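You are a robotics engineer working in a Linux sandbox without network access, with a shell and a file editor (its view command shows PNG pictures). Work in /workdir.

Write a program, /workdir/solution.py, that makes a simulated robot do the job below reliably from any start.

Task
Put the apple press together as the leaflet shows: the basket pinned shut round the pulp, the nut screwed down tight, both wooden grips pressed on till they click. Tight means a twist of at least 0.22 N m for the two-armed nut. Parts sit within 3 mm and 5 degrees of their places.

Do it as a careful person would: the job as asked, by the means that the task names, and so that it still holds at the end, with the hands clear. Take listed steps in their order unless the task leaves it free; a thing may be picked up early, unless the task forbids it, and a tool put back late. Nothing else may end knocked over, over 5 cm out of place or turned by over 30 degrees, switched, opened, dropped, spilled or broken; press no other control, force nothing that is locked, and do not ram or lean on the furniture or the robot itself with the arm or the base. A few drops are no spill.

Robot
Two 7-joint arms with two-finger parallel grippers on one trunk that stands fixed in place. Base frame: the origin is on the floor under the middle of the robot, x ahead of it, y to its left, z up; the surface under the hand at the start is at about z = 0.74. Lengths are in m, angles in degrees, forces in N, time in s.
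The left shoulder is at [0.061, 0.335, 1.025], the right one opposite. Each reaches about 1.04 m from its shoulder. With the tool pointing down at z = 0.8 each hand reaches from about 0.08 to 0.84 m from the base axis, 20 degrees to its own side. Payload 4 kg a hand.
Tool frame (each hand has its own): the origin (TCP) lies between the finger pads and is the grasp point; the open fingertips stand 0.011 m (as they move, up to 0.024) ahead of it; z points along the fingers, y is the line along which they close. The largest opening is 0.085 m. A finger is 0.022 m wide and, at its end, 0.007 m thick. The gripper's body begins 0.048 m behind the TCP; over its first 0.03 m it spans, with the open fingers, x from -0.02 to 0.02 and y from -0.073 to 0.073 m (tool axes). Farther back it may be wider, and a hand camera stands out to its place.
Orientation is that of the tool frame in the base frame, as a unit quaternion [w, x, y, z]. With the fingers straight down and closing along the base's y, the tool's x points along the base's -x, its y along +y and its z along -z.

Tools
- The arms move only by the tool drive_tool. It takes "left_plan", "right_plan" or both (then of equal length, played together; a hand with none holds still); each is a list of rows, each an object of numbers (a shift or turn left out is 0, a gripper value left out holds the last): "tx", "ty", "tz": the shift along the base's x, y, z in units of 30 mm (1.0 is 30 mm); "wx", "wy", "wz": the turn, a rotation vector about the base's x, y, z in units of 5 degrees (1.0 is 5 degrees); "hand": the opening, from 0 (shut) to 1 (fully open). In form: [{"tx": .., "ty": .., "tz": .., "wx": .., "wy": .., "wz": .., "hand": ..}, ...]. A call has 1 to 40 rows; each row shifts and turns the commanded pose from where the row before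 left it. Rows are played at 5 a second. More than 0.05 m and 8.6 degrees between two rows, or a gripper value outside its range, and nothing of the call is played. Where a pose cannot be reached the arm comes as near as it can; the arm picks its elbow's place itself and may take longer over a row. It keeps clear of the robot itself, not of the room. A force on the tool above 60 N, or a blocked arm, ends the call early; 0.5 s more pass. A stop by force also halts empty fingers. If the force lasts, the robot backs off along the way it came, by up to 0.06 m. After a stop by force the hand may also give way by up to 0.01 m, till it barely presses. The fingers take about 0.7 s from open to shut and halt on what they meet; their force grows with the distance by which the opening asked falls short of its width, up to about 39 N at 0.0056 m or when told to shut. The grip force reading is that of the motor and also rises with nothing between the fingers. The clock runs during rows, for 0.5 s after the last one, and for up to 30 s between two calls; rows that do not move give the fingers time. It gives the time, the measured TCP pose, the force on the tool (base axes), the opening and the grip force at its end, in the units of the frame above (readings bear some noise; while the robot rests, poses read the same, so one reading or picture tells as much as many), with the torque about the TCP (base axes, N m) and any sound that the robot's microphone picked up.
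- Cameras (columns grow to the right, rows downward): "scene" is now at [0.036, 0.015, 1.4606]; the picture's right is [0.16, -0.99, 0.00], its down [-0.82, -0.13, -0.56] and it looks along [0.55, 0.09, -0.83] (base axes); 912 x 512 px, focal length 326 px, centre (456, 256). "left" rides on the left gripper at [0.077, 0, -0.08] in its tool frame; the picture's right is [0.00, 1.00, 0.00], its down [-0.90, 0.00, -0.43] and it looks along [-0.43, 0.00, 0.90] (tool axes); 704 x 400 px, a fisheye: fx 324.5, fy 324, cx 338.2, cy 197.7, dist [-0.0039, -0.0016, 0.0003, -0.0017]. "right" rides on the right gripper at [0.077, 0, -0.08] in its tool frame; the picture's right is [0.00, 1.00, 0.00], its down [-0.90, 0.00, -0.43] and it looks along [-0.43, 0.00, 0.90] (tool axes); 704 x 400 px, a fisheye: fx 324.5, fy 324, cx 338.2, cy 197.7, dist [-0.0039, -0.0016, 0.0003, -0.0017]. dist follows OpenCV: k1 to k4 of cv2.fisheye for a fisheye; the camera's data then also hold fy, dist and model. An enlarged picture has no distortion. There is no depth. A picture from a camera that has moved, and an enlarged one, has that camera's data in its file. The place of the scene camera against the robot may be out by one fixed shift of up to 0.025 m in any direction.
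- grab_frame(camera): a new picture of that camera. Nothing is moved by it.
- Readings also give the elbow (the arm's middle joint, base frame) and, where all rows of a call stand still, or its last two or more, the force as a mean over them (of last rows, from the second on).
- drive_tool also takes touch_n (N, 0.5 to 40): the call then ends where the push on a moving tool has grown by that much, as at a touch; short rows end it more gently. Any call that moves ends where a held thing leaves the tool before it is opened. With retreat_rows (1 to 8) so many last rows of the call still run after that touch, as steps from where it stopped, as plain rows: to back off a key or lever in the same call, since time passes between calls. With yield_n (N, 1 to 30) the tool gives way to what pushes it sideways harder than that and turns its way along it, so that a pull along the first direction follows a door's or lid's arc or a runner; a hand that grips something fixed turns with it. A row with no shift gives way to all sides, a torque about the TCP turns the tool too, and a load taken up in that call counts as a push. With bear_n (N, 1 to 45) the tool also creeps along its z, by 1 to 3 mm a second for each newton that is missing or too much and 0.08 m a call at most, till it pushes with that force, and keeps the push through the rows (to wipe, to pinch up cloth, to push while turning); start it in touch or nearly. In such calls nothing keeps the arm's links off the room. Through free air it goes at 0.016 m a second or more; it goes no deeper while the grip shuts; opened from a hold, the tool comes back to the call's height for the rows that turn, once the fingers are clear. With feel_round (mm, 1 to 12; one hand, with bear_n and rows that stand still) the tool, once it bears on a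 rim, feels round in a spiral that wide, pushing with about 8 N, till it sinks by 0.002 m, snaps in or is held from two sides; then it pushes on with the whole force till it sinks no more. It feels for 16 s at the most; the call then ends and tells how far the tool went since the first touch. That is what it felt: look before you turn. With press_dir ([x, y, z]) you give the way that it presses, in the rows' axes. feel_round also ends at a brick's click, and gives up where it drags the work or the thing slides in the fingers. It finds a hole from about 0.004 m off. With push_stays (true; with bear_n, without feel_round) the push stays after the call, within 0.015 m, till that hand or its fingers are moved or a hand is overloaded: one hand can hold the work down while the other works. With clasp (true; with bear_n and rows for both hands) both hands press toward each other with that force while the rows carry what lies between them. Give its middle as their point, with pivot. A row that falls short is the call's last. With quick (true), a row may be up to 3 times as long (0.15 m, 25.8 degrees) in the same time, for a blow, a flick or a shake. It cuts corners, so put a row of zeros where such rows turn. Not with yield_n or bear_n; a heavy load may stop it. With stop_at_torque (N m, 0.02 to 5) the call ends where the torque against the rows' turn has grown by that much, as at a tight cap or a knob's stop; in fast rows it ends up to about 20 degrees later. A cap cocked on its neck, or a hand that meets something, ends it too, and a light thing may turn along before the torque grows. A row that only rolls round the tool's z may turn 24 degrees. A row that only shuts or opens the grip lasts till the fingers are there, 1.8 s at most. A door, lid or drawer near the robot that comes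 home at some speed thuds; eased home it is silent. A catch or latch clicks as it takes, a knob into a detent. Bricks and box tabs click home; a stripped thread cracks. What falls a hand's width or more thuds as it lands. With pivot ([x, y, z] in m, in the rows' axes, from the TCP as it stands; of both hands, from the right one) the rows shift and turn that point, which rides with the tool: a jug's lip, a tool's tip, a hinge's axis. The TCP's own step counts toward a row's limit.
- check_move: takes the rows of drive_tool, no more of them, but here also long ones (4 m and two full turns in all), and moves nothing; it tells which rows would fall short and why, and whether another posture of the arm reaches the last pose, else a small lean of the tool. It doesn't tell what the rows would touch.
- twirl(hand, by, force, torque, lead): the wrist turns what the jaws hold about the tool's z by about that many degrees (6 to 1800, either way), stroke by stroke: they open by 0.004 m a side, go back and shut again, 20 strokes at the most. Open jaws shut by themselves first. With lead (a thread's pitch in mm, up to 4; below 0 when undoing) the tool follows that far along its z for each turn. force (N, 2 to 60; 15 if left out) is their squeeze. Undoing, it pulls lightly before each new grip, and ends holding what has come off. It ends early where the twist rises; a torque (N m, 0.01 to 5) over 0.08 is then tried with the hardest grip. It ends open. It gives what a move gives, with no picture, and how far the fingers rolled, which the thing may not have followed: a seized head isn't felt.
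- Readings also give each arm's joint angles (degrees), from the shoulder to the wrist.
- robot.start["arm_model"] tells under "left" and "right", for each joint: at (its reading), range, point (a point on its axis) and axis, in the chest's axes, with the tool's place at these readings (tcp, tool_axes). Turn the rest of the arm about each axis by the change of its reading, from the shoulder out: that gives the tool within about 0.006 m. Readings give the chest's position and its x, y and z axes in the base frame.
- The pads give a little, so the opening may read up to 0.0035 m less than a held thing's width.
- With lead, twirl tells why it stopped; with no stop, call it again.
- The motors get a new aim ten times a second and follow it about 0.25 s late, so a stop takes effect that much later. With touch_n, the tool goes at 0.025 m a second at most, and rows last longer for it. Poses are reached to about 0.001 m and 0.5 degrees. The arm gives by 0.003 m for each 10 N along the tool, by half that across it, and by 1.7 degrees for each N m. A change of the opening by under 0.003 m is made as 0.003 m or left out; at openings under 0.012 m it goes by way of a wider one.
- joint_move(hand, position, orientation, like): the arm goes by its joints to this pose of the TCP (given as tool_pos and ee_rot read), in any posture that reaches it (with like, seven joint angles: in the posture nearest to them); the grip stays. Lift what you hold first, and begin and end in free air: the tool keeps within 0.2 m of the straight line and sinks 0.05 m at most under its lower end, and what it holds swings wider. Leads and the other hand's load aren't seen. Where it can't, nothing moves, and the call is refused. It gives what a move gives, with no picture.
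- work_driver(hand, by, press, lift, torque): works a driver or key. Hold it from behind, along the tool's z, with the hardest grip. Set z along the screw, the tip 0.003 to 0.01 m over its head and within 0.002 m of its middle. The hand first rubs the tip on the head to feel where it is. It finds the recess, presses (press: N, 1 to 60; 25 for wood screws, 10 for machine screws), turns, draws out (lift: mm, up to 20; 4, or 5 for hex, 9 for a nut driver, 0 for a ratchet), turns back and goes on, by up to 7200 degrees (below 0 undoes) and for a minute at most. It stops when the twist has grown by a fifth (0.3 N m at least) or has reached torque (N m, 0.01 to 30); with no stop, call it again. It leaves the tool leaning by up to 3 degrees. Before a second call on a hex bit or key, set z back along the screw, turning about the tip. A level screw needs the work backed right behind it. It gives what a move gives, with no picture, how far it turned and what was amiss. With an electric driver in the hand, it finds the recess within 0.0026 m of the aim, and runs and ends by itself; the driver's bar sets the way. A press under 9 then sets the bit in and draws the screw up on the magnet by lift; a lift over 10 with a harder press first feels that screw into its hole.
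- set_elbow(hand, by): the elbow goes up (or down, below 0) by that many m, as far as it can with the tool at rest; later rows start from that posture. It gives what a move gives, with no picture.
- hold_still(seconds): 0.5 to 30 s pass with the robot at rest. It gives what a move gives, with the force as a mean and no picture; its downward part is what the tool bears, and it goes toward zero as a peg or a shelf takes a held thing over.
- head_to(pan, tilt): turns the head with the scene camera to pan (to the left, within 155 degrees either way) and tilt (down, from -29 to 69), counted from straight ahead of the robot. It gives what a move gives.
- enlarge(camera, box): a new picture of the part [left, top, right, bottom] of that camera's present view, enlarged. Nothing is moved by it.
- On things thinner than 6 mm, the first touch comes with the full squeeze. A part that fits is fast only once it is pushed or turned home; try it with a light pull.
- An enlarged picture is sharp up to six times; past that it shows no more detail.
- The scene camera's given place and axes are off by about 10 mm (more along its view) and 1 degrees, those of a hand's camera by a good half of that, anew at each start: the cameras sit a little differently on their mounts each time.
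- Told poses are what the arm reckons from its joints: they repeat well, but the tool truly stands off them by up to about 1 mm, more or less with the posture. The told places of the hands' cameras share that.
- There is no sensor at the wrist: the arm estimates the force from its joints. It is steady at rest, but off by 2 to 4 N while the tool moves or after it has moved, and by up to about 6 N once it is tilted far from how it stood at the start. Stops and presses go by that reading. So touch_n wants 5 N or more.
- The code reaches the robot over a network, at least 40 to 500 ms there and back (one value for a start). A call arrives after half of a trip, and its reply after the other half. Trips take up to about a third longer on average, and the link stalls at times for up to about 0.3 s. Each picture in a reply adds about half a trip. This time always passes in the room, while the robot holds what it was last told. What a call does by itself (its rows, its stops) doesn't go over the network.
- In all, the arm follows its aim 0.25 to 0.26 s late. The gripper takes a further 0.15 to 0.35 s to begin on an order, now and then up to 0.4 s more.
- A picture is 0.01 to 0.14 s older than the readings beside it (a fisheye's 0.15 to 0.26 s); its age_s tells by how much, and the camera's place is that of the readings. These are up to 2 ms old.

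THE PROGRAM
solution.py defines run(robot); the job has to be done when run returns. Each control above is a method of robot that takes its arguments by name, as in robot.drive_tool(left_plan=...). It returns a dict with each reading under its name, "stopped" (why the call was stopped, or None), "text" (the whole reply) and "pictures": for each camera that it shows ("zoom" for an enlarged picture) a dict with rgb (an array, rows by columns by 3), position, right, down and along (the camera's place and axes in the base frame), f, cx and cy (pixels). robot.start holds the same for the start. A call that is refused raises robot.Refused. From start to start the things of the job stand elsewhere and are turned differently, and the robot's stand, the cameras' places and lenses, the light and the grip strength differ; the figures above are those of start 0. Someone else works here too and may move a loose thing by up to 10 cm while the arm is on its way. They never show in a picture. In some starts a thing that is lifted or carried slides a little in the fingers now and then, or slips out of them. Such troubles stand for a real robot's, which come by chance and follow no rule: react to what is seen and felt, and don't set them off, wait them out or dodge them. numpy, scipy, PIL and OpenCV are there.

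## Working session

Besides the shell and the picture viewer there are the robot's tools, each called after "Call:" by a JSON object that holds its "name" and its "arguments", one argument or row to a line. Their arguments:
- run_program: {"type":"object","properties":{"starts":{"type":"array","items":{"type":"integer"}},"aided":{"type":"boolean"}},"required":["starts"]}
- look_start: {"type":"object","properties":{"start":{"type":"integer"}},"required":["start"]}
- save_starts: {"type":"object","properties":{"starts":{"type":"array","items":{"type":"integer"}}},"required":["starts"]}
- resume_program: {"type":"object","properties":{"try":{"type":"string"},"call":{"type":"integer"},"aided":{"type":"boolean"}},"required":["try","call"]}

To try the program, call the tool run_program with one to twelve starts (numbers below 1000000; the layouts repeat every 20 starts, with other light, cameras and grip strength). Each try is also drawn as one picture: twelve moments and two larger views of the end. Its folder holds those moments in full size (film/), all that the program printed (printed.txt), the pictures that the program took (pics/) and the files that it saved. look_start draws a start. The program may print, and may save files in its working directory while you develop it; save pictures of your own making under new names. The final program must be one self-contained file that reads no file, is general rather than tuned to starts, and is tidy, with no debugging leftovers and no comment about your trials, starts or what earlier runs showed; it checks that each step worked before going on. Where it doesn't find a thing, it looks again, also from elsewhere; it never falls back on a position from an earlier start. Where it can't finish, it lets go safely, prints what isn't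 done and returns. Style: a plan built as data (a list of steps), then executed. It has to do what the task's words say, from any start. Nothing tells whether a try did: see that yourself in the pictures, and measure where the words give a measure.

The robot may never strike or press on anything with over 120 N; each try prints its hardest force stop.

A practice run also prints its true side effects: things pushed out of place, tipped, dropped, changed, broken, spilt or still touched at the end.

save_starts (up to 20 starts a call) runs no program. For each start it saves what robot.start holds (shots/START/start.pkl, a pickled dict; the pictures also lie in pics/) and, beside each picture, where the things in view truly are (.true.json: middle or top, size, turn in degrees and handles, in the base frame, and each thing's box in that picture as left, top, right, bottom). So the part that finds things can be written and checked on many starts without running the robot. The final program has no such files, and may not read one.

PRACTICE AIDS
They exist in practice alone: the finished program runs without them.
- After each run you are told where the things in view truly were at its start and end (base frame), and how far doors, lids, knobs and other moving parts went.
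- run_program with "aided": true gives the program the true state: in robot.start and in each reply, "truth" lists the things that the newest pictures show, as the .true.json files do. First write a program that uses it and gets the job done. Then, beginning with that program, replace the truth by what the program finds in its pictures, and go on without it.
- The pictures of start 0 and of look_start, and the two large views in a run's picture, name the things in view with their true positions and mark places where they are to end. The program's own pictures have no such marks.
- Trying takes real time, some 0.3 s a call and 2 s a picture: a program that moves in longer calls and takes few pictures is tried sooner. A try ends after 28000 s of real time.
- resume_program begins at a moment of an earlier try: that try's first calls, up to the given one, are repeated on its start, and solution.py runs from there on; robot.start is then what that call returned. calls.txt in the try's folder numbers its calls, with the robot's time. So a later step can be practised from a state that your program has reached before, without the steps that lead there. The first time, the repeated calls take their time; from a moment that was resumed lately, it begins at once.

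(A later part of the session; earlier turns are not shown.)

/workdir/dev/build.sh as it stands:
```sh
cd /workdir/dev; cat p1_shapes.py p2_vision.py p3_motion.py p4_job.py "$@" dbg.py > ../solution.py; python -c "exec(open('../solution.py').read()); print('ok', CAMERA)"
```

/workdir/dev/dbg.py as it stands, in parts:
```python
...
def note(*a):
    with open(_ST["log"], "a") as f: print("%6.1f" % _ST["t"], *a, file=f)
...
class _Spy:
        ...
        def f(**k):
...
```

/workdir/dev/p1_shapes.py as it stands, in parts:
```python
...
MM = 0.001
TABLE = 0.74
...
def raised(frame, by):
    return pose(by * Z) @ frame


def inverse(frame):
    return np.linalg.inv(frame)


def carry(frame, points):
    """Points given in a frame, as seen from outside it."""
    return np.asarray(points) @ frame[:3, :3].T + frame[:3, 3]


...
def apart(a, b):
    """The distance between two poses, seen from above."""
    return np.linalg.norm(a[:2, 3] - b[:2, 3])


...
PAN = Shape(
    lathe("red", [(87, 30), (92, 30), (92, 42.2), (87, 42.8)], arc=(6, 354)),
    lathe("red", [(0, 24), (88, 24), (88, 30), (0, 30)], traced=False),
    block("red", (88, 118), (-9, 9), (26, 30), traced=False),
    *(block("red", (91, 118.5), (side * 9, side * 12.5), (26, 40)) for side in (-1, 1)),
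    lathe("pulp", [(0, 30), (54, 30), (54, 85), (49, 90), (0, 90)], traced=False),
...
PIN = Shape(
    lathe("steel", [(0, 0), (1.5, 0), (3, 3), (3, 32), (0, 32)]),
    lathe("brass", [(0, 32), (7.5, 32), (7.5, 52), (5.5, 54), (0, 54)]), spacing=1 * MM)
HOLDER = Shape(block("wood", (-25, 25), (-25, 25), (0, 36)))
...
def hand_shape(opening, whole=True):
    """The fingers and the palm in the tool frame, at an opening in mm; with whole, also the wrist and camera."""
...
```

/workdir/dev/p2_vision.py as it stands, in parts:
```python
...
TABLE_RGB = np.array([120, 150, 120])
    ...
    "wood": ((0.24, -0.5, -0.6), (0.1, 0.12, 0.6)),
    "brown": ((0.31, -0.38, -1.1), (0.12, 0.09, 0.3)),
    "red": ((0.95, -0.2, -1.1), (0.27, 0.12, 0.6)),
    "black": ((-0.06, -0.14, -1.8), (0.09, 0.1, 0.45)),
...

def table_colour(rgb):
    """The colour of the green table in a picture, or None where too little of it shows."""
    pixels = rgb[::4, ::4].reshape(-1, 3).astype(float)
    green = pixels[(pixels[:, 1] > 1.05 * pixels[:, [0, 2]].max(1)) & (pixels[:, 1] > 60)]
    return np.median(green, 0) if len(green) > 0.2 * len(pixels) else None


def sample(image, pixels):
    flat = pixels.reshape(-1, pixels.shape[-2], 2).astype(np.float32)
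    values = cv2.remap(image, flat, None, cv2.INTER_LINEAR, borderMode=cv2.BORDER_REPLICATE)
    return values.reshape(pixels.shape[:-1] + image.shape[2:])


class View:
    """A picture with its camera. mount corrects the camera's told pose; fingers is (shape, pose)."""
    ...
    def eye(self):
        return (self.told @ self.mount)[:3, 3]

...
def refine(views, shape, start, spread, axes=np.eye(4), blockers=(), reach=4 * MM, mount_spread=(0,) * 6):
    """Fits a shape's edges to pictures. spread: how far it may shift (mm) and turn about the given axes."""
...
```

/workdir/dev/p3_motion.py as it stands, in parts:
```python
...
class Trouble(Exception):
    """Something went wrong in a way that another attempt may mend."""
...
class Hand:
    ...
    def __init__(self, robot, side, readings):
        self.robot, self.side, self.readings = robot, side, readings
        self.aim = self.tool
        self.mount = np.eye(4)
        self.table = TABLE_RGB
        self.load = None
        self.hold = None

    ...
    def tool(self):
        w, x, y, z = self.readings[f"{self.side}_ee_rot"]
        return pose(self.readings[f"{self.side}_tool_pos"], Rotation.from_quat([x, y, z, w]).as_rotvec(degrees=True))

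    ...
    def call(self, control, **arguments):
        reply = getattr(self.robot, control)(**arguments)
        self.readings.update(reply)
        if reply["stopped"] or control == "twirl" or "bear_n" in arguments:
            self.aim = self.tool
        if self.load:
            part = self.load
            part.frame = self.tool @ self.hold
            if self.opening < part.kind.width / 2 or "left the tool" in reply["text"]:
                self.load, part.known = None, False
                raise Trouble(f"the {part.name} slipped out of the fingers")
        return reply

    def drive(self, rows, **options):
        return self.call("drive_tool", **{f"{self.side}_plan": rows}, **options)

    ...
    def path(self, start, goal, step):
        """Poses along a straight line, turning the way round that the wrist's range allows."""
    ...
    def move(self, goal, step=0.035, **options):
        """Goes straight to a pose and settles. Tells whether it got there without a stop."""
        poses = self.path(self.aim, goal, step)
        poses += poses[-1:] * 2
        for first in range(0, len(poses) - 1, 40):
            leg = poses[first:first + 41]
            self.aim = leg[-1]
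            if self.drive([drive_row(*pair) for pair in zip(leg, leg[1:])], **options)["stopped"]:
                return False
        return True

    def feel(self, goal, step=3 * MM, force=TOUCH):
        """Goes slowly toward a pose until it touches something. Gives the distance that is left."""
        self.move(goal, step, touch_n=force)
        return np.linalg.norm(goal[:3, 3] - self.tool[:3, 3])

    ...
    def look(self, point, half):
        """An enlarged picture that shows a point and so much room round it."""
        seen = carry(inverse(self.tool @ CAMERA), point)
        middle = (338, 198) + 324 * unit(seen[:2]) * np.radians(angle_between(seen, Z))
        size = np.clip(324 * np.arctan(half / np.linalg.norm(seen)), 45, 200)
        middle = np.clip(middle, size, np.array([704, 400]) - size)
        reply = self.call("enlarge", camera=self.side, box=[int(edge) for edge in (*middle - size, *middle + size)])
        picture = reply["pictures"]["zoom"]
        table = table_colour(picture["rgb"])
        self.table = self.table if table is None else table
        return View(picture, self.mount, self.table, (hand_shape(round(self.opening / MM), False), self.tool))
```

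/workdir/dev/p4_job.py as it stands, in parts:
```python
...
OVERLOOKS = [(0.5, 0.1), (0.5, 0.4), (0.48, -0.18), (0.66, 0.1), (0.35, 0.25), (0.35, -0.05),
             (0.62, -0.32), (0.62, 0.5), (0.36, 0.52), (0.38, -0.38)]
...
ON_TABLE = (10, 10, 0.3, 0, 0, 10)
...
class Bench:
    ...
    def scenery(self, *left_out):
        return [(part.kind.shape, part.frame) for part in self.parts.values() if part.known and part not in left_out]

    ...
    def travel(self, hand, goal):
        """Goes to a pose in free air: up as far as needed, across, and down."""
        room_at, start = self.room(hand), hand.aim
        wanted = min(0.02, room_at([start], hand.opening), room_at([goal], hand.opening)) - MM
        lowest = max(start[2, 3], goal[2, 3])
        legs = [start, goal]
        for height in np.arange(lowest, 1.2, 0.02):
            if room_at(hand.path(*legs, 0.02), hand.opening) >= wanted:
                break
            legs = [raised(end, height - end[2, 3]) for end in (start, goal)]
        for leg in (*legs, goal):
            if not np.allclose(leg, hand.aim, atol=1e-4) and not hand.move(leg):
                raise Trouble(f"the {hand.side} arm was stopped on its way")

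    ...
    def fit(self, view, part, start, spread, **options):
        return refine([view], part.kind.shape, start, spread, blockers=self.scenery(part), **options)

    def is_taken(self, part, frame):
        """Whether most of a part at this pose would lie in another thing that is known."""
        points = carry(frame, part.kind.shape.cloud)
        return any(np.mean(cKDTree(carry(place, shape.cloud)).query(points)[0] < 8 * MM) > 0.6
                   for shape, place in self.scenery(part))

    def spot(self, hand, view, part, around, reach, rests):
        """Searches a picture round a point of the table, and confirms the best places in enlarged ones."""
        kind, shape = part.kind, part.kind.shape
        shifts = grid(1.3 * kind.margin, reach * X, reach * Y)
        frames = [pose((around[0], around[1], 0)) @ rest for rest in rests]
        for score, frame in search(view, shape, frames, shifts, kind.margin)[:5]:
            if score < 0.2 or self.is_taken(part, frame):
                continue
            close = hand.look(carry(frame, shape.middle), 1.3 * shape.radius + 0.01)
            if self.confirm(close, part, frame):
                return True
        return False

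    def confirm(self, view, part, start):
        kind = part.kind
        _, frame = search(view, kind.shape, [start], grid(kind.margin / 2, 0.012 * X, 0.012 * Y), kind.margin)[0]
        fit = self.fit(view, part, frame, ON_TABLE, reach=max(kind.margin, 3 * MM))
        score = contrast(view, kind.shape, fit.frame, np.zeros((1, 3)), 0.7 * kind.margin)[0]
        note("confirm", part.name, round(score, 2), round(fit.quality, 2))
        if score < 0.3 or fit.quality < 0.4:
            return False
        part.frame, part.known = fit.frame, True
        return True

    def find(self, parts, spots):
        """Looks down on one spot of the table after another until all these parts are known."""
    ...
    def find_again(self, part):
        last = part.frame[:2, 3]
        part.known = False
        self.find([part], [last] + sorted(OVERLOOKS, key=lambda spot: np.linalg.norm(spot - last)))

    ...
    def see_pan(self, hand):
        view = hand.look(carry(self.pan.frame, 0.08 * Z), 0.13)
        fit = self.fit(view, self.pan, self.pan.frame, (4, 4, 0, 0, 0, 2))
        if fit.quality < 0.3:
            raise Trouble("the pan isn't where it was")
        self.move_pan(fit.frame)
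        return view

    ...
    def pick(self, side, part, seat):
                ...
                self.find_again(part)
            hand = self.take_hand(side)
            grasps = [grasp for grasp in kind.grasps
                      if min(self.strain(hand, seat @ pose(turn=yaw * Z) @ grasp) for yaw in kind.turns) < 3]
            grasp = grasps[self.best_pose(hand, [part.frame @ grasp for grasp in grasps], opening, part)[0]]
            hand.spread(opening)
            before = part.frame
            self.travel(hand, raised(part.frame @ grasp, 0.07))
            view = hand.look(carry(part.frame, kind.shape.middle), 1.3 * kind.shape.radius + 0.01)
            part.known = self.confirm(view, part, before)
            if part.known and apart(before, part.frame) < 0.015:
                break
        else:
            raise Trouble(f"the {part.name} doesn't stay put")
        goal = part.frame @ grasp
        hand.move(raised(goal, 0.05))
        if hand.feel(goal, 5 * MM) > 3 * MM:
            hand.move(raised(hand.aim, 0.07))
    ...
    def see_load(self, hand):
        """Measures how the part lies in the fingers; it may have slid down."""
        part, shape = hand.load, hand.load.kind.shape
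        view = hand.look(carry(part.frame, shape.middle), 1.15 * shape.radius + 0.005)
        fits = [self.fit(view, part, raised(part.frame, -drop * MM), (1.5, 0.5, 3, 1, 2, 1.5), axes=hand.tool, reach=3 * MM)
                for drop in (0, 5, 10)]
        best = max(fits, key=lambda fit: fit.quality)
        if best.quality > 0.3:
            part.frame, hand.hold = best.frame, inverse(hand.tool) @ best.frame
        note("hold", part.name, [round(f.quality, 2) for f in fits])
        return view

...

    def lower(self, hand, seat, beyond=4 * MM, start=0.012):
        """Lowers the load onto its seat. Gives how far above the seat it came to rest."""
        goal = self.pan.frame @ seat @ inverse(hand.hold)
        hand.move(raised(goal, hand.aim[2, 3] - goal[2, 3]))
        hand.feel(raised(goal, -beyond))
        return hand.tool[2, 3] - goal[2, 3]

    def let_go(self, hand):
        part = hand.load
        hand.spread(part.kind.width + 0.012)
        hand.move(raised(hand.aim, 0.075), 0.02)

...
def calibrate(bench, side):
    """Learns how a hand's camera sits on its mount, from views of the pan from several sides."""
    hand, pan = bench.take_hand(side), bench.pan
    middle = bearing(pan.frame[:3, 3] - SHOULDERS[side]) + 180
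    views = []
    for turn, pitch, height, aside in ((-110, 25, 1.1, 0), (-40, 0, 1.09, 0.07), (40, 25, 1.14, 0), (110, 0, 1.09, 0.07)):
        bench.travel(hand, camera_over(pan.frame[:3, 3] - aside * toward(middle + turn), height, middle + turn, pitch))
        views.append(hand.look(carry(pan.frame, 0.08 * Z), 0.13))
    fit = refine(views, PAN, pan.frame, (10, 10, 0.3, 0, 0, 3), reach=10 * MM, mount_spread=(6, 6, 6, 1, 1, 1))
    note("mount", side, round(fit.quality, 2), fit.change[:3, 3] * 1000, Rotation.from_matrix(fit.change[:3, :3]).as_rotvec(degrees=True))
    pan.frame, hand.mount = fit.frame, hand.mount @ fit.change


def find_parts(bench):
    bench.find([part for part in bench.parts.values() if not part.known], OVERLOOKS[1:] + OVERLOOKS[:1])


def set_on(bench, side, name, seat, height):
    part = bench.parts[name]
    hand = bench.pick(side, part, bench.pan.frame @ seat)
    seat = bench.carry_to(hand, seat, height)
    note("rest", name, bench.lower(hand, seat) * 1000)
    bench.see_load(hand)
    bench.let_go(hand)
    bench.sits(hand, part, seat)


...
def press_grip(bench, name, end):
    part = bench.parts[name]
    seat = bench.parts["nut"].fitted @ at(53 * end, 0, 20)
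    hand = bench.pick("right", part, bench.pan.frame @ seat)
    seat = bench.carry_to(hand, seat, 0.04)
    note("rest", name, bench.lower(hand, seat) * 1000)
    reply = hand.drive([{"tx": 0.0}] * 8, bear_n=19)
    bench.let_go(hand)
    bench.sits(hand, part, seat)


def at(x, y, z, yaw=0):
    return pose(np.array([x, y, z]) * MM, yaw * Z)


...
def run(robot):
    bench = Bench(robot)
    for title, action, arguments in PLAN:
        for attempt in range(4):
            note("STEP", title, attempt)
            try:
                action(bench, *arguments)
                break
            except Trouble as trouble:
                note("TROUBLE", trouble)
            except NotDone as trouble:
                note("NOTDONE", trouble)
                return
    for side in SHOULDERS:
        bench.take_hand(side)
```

View /tmp/a.png

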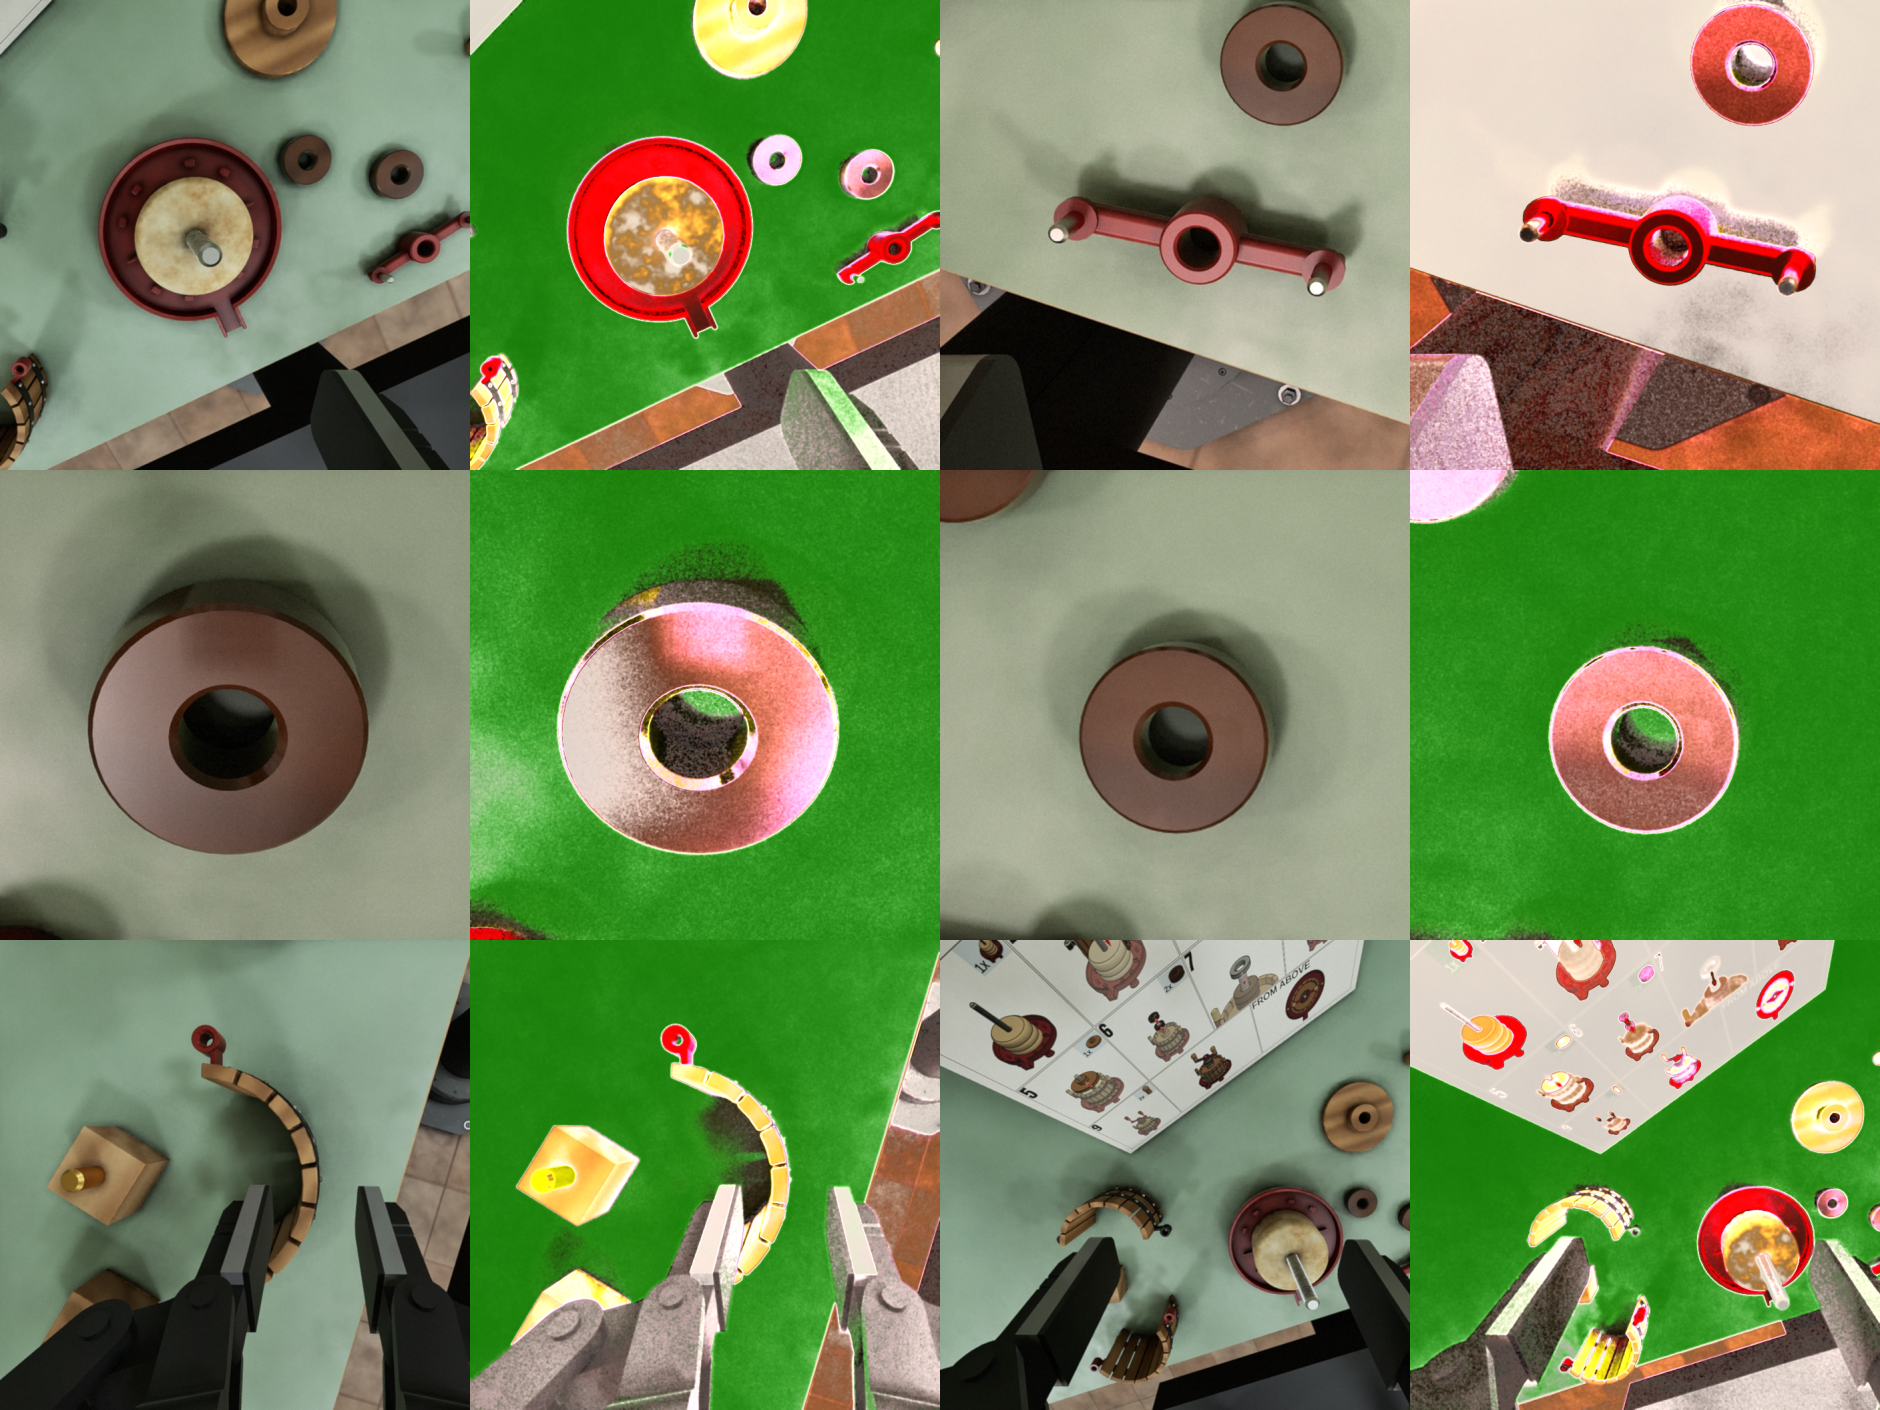

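```bash
cd /workdir/dev; python - <<'EOF'
s=open('p2_vision.py').read()
a=s.index('def table_colour'); b=s.index('def sample')
s=s[:a]+'''def table_colour(rgb, expected=None):
    """The colour of the table in a picture: of its green pixels, or of those with the expected hue."""
    pixels = rgb[::4, ::4].reshape(-1, 3).astype(float)
    pixels = pixels[pixels.min(1) > 50]
    if expected is None:
        return np.median(pixels[pixels.argmax(1) == 1], 0)
    alike = pixels[np.ptp(np.log(pixels / expected), axis=1) < 0.06]
    return expected * np.median(alike / expected) if len(alike) > rgb.size / 500 else expected


'''+s[b:]
s=s.replace('"brown": ((0.31, -0.38, -1.1), (0.12, 0.09, 0.3))','"brown": ((0.28, -0.31, -0.9), (0.12, 0.09, 0.35))').replace('"red": ((0.95, -0.2, -1.1), (0.27, 0.12, 0.6))','"red": ((0.88, -0.18, -1.0), (0.27, 0.12, 0.6))')
open('p2_vision.py','w').write(s)

s=open('p3_motion.py').read()
s=s.replace('''        self.aim = self.tool
        self.mount = np.eye(4)
        self.table = TABLE_RGB
''','''        self.mount, self.calibrated = np.eye(4), False
        self.table = table_colour(readings["pictures"][side]["rgb"])
''')
s=s.replace('''        if reply["stopped"] or control == "twirl" or "bear_n" in arguments:
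            self.aim = self.tool
''','')
s=s.replace("self.path(self.aim, goal, step)","self.path(self.tool, goal, step)").replace("            self.aim = leg[-1]\n","")
s=s.replace('''        table = table_colour(picture["rgb"])
        self.table = self.table if table is None else table
        return View(picture, self.mount, self.table, (hand_shape(round(self.opening / MM), False), self.tool))''','''        fingers = hand_shape(round(self.opening / MM), False), self.tool
        return View(picture, self.mount, table_colour(picture["rgb"], self.table), fingers)''')
open('p3_motion.py','w').write(s)

s=open('p4_job.py').read()
s=s.replace('hand.aim','hand.tool')
s=s.replace("if not np.allclose(leg, hand.tool, atol=1e-4) and not hand.move(leg):","if not np.allclose(leg, hand.tool, atol=0.01) or leg is goal and apart(leg, hand.tool) > 2 * MM:\n                if not hand.move(leg):").replace('''                raise Trouble(f"the {hand.side} arm was''','''                    raise Trouble(f"the {hand.side} arm was''')
a=s.index('    def is_taken'); b=s.index('    def spot')
s=s[:a]+'''    def is_taken(self, part, frame):
        """Whether a part at this pose would lie in another thing that is known."""
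        points = carry(frame, part.kind.shape.cloud)[:, :2]
        return any(np.mean(cKDTree(carry(place, shape.cloud)[:, :2]).query(points)[0] < 7 * MM) > 0.3
                   for shape, place in self.scenery(part) if (part.kind.shape, shape) != (PIN, HOLDER))

'''+s[b:]
s=s.replace("if score < 0.2 or self.is_taken","note('cand', part.name, round(score, 2), frame[:2, 3] * 1000, self.is_taken(part, frame)) if score > 0.2 else 0\n            if score < 0.22 or self.is_taken")
s=s.replace('''            close = hand.look(carry(frame, shape.middle), 1.3 * shape.radius + 0.01)
            if self.confirm(close, part, frame):''','''            if self.confirm(hand, part, frame):''')
s=s.replace('''    def confirm(self, view, part, start):
        kind = part.kind
''','''    def confirm(self, hand, part, start):
        kind = part.kind
        view = hand.look(carry(start, kind.shape.middle), 1.2 * kind.shape.radius + 0.012)
''').replace("frame, ON_TABLE, reach","frame, (10, 10, 0.3 if hand.calibrated else 12, 0, 0, 10), reach")
s=s.replace('''            view = hand.look(carry(part.frame, kind.shape.middle), 1.3 * kind.shape.radius + 0.01)
            part.known = self.confirm(view, part, before)''','''            part.known = self.confirm(hand, part, before)''')
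s=s.replace("if score < 0.3 or fit.quality < 0.4:","if score < 0.2 or fit.quality < 0.45:")
s=s.replace("fit = refine(views, PAN, pan.frame, (10, 10, 0.3, 0, 0, 3), reach=10 * MM, mount_spread=(6, 6, 6, 1, 1, 1))","start = raised(pan.frame, TABLE - pan.frame[2, 3])\n    fit = refine(views, PAN, start, (10, 10, 0.3, 0, 0, 3), reach=12 * MM, mount_spread=(6, 6, 12, 1, 1, 1))")
s=s.replace("pan.frame, hand.mount = fit.frame, hand.mount @ fit.change","pan.frame, hand.mount, hand.calibrated = fit.frame, hand.mount @ fit.change, True")
a=s.index('    def lower'); b=s.index('    def let_go')
s=s[:a]+'''    def lower(self, hand, seat, nudges=((0, 0),), slack=2.5 * MM):
        """Lowers the load onto its seat; where it lands high, it is tried again a little aside."""
        part = hand.load
        for x, y in nudges:
            goal = self.pan.frame @ seat @ at(x, y, 0) @ inverse(hand.hold)
            hand.move(raised(goal, hand.tool[2, 3] - goal[2, 3]))
            hand.feel(raised(goal, -4 * MM))
            note("rest", part.name, (x, y), (hand.tool[:3, 3] - goal[:3, 3]) * 1000)
            self.see_load(hand)
            high = part.frame[2, 3] - (self.pan.frame @ seat)[2, 3]
            if high < slack:
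                return True
            hand.move(raised(hand.tool, 8 * MM))
            self.see_pan(hand)
            self.see_load(hand)
        return False

'''+s[b:]
s=s.replace('''    note("rest", name, bench.lower(hand, seat) * 1000)
    bench.see_load(hand)
''','''    bench.lower(hand, seat, ((0, 0), (0.7, 0), (-0.7, 0), (1.5, 0), (-1.5, 0), (0.5, 1), (0.5, -1)))
''').replace('''    note("rest", name, bench.lower(hand, seat) * 1000)
''','''    bench.lower(hand, seat, ((0, 0), (0, 0), (0, 0)), 7 * MM)
''')
s=s.replace('''    reply = hand.drive([{"tx": 0.0}] * 8, bear_n=19)
''','''    reply = hand.drive([{"tx": 0.0}] * 8, bear_n=19)
''')
s=s.replace('''                note("NOTDONE", trouble)
                return''','''                note("NOTDONE", trouble)
                if "half" in str(trouble) or "find" in title:
                    return
                break''')
s=s.replace("self.find([part], [last] + sorted(OVERLOOKS, key=lambda spot: np.linalg.norm(spot - last)))","self.find([part], [last] + sorted(OVERLOOKS, key=lambda spot: np.linalg.norm(spot - last))[:2])")
s=s.replace('''    bench.find([part for part in bench.parts.values() if not part.known], OVERLOOKS[1:] + OVERLOOKS[:1])''','''    bench.find([bench.parts["leaflet"]], OVERLOOKS[3:] + OVERLOOKS[:3])
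    bench.find([part for part in bench.parts.values() if not part.known], OVERLOOKS[1:] + OVERLOOKS[:1])''')
s=s.replace("[round(f.quality, 2) for f in fits]","np.array([f.quality for f in fits]), 'hold', (inverse(hand.hold)[:3, 3] * 1000).round(1)")
open('p4_job.py','w').write(s)
EOF
sh build.sh
```

```text
ok [[ 0.   -0.9  -0.43  0.08]
 [ 1.    0.    0.    0.  ]
 [ 0.   -0.43  0.9  -0.08]
 [ 0.    0.    0.    1.  ]]
```

Call:
{"name": "run_program", "arguments": {
  "starts": [2,3,4,5],
  "aided": true
}}

```text
start 2: the program ran to its end; ended at 136 s after 68 calls; force stops 0; side effects: none; picture: runs/012_start2/film.png
truly, at the start (base frame, m): iron press pan middle [0.419, 0.096, 0.83], turned -65.0 degrees; basket half with black eyes middle [0.553, 0.342, 0.783], turned -84.0 degrees; basket half with red eyes middle [0.44, 0.334, 0.783], turned 87.0 degrees; pressing disc middle [0.547, -0.102, 0.756], turned -87.0 degrees; thick steel washer middle [0.396, -0.259, 0.744], turned -102.0 degrees; brass-headed pin middle [0.455, 0.513, 0.771], turned -96.0 degrees; dark spacer block middle [0.45, -0.07, 0.747], turned -90.0 degrees; brass-headed pin middle [0.676, 0.402, 0.771], turned -99.0 degrees; dark spacer block middle [0.449, -0.168, 0.747], turned -97.0 degrees; two-armed nut middle [0.369, -0.123, 0.76], turned -110.0 degrees; wooden grip middle [0.622, -0.225, 0.761], turned -78.0 degrees; wooden grip middle [0.667, -0.278, 0.761], turned -53.0 degrees; leaflet middle [0.739, 0.125, 0.873], turned -91.0 degrees
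truly, at the end (base frame, m): iron press pan middle [0.419, 0.096, 0.83], turned -65.0 degrees; basket half with black eyes middle [0.553, 0.342, 0.783], turned -84.0 degrees; basket half with red eyes middle [0.44, 0.334, 0.783], turned 87.0 degrees; pressing disc middle [0.547, -0.102, 0.756], turned -87.0 degrees; thick steel washer middle [0.396, -0.259, 0.744], turned -102.0 degrees; brass-headed pin middle [0.455, 0.513, 0.771], turned -96.0 degrees; dark spacer block middle [0.45, -0.07, 0.747], turned -90.0 degrees; brass-headed pin middle [0.676, 0.402, 0.771], turned -99.0 degrees; dark spacer block middle [0.449, -0.168, 0.747], turned -97.0 degrees; two-armed nut middle [0.369, -0.123, 0.76], turned -110.0 degrees; wooden grip middle [0.622, -0.225, 0.761], turned -78.0 degrees; wooden grip middle [0.667, -0.278, 0.761], turned -53.0 degrees; pin holder middle [0.455, 0.513, 0.758], turned -96.0 degrees

start 3: the program ran to its end; ended at 158 s after 84 calls; force stops 0; side effects: none; picture: runs/012_start3/film.png
truly, at the start (base frame, m): iron press pan middle [0.537, 0.101, 0.83], turned -106.0 degrees; basket half with black eyes middle [0.517, 0.34, 0.783], turned -91.0 degrees; basket half with red eyes middle [0.352, 0.274, 0.783], turned 87.0 degrees; pressing disc middle [0.62, -0.103, 0.756], turned -109.0 degrees; thick steel washer middle [0.47, -0.239, 0.744], turned -57.0 degrees; brass-headed pin middle [0.412, 0.478, 0.771], turned -53.0 degrees; dark spacer block middle [0.489, -0.062, 0.747], turned -72.0 degrees; brass-headed pin middle [0.627, 0.366, 0.771], turned -85.0 degrees; dark spacer block middle [0.405, -0.107, 0.747], turned -68.0 degrees; two-armed nut middle [0.329, -0.134, 0.76], turned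 -93.0 degrees; wooden grip middle [0.54, -0.207, 0.761], turned -107.0 degrees; wooden grip middle [0.492, -0.167, 0.761], turned -54.0 degrees; pin holder middle [0.627, 0.366, 0.758], turned -85.0 degrees; leaflet middle [0.837, 0.069, 0.873], turned -94.0 degrees; pin holder middle [0.412, 0.478, 0.758], turned -53.0 degrees
truly, at the end (base frame, m): iron press pan middle [0.537, 0.101, 0.83], turned -106.0 degrees; basket half with black eyes middle [0.517, 0.34, 0.783], turned -91.0 degrees; basket half with red eyes middle [0.352, 0.274, 0.783], turned 87.0 degrees; pressing disc middle [0.62, -0.103, 0.756], turned -109.0 degrees; thick steel washer middle [0.47, -0.239, 0.744], turned -57.0 degrees; brass-headed pin middle [0.412, 0.478, 0.771], turned -53.0 degrees; dark spacer block middle [0.489, -0.062, 0.747], turned -72.0 degrees; brass-headed pin middle [0.627, 0.366, 0.771], turned -85.0 degrees; dark spacer block middle [0.405, -0.107, 0.747], turned -68.0 degrees; two-armed nut middle [0.329, -0.134, 0.76], turned -93.0 degrees; wooden grip middle [0.54, -0.207, 0.761], turned -107.0 degrees; wooden grip middle [0.492, -0.167, 0.761], turned -54.0 degrees; pin holder middle [0.627, 0.366, 0.758], turned -85.0 degrees

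start 4: the program ran to its end; ended at 101 s after 55 calls; force stops 0; side effects: none; picture: runs/012_start4/film.png
truly, at the start (base frame, m): iron press pan middle [0.517, 0.098, 0.83], turned -109.0 degrees; basket half with black eyes middle [0.656, 0.327, 0.783], turned -76.0 degrees; basket half with red eyes middle [0.475, 0.347, 0.783], turned 98.0 degrees; pressing disc middle [0.599, -0.111, 0.756], turned -85.0 degrees; thick steel washer middle [0.44, -0.236, 0.744], turned -82.0 degrees; brass-headed pin middle [0.351, 0.441, 0.771], turned -117.0 degrees; dark spacer block middle [0.334, -0.027, 0.747], turned -86.0 degrees; brass-headed pin middle [0.502, 0.508, 0.771], turned -120.0 degrees; dark spacer block middle [0.456, -0.163, 0.747], turned -67.0 degrees; two-armed nut middle [0.369, -0.157, 0.76], turned -109.0 degrees; wooden grip middle [0.533, -0.237, 0.761], turned -101.0 degrees; wooden grip middle [0.537, -0.308, 0.761], turned -97.0 degrees; pin holder middle [0.351, 0.441, 0.758], turned -117.0 degrees
truly, at the end (base frame, m): iron press pan middle [0.517, 0.098, 0.83], turned -109.0 degrees; basket half with black eyes middle [0.656, 0.327, 0.783], turned -76.0 degrees; basket half with red eyes middle [0.475, 0.347, 0.783], turned 98.0 degrees; pressing disc middle [0.599, -0.111, 0.756], turned -85.0 degrees; thick steel washer middle [0.44, -0.236, 0.744], turned -82.0 degrees; brass-headed pin middle [0.351, 0.441, 0.771], turned -117.0 degrees; dark spacer block middle [0.334, -0.027, 0.747], turned -86.0 degrees; brass-headed pin middle [0.502, 0.508, 0.771], turned -120.0 degrees; dark spacer block middle [0.456, -0.163, 0.747], turned -67.0 degrees; two-armed nut middle [0.369, -0.157, 0.76],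 turned -109.0 degrees; wooden grip middle [0.533, -0.237, 0.761], turned -101.0 degrees; wooden grip middle [0.537, -0.308, 0.761], turned -97.0 degrees; pin holder middle [0.351, 0.441, 0.758], turned -117.0 degrees; pin holder middle [0.502, 0.508, 0.758], turned -120.0 degrees

start 5: the program ran to its end; ended at 113 s after 58 calls; force stops 0; side effects: none; picture: runs/012_start5/film.png
truly, at the start (base frame, m): iron press pan middle [0.508, 0.085, 0.83], turned -86.0 degrees; basket half with black eyes middle [0.58, 0.302, 0.783], turned -101.0 degrees; basket half with red eyes middle [0.381, 0.332, 0.783], turned 61.0 degrees; pressing disc middle [0.543, -0.143, 0.756], turned -90.0 degrees; thick steel washer middle [0.425, -0.266, 0.744], turned -86.0 degrees; brass-headed pin middle [0.369, 0.473, 0.771], turned -77.0 degrees; dark spacer block middle [0.442, -0.062, 0.747], turned -101.0 degrees; brass-headed pin middle [0.553, 0.504, 0.771], turned -109.0 degrees; dark spacer block middle [0.398, -0.149, 0.747], turned -76.0 degrees; two-armed nut middle [0.302, -0.066, 0.76], turned -99.0 degrees; wooden grip middle [0.667, -0.198, 0.761], turned -85.0 degrees; wooden grip middle [0.476, -0.243, 0.761], turned -122.0 degrees
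truly, at the end (base frame, m): iron press pan middle [0.508, 0.085, 0.83], turned -86.0 degrees; basket half with black eyes middle [0.58, 0.302, 0.783], turned -101.0 degrees; basket half with red eyes middle [0.381, 0.332, 0.783], turned 61.0 degrees; pressing disc middle [0.543, -0.143, 0.756], turned -90.0 degrees; thick steel washer middle [0.425, -0.266, 0.744], turned -86.0 degrees; brass-headed pin middle [0.369, 0.473, 0.771], turned -77.0 degrees; dark spacer block middle [0.442, -0.062, 0.747], turned -101.0 degrees; brass-headed pin middle [0.553, 0.504, 0.771], turned -109.0 degrees; dark spacer block middle [0.398, -0.149, 0.747], turned -76.0 degrees; two-armed nut middle [0.302, -0.066, 0.76], turned -99.0 degrees; wooden grip middle [0.667, -0.198, 0.761], turned -85.0 degrees; wooden grip middle [0.476, -0.243, 0.761], turned -122.0 degrees; pin holder middle [0.369, 0.473, 0.758], turned -77.0 degrees; pin holder middle [0.553, 0.504, 0.758], turned -109.0 degrees
```

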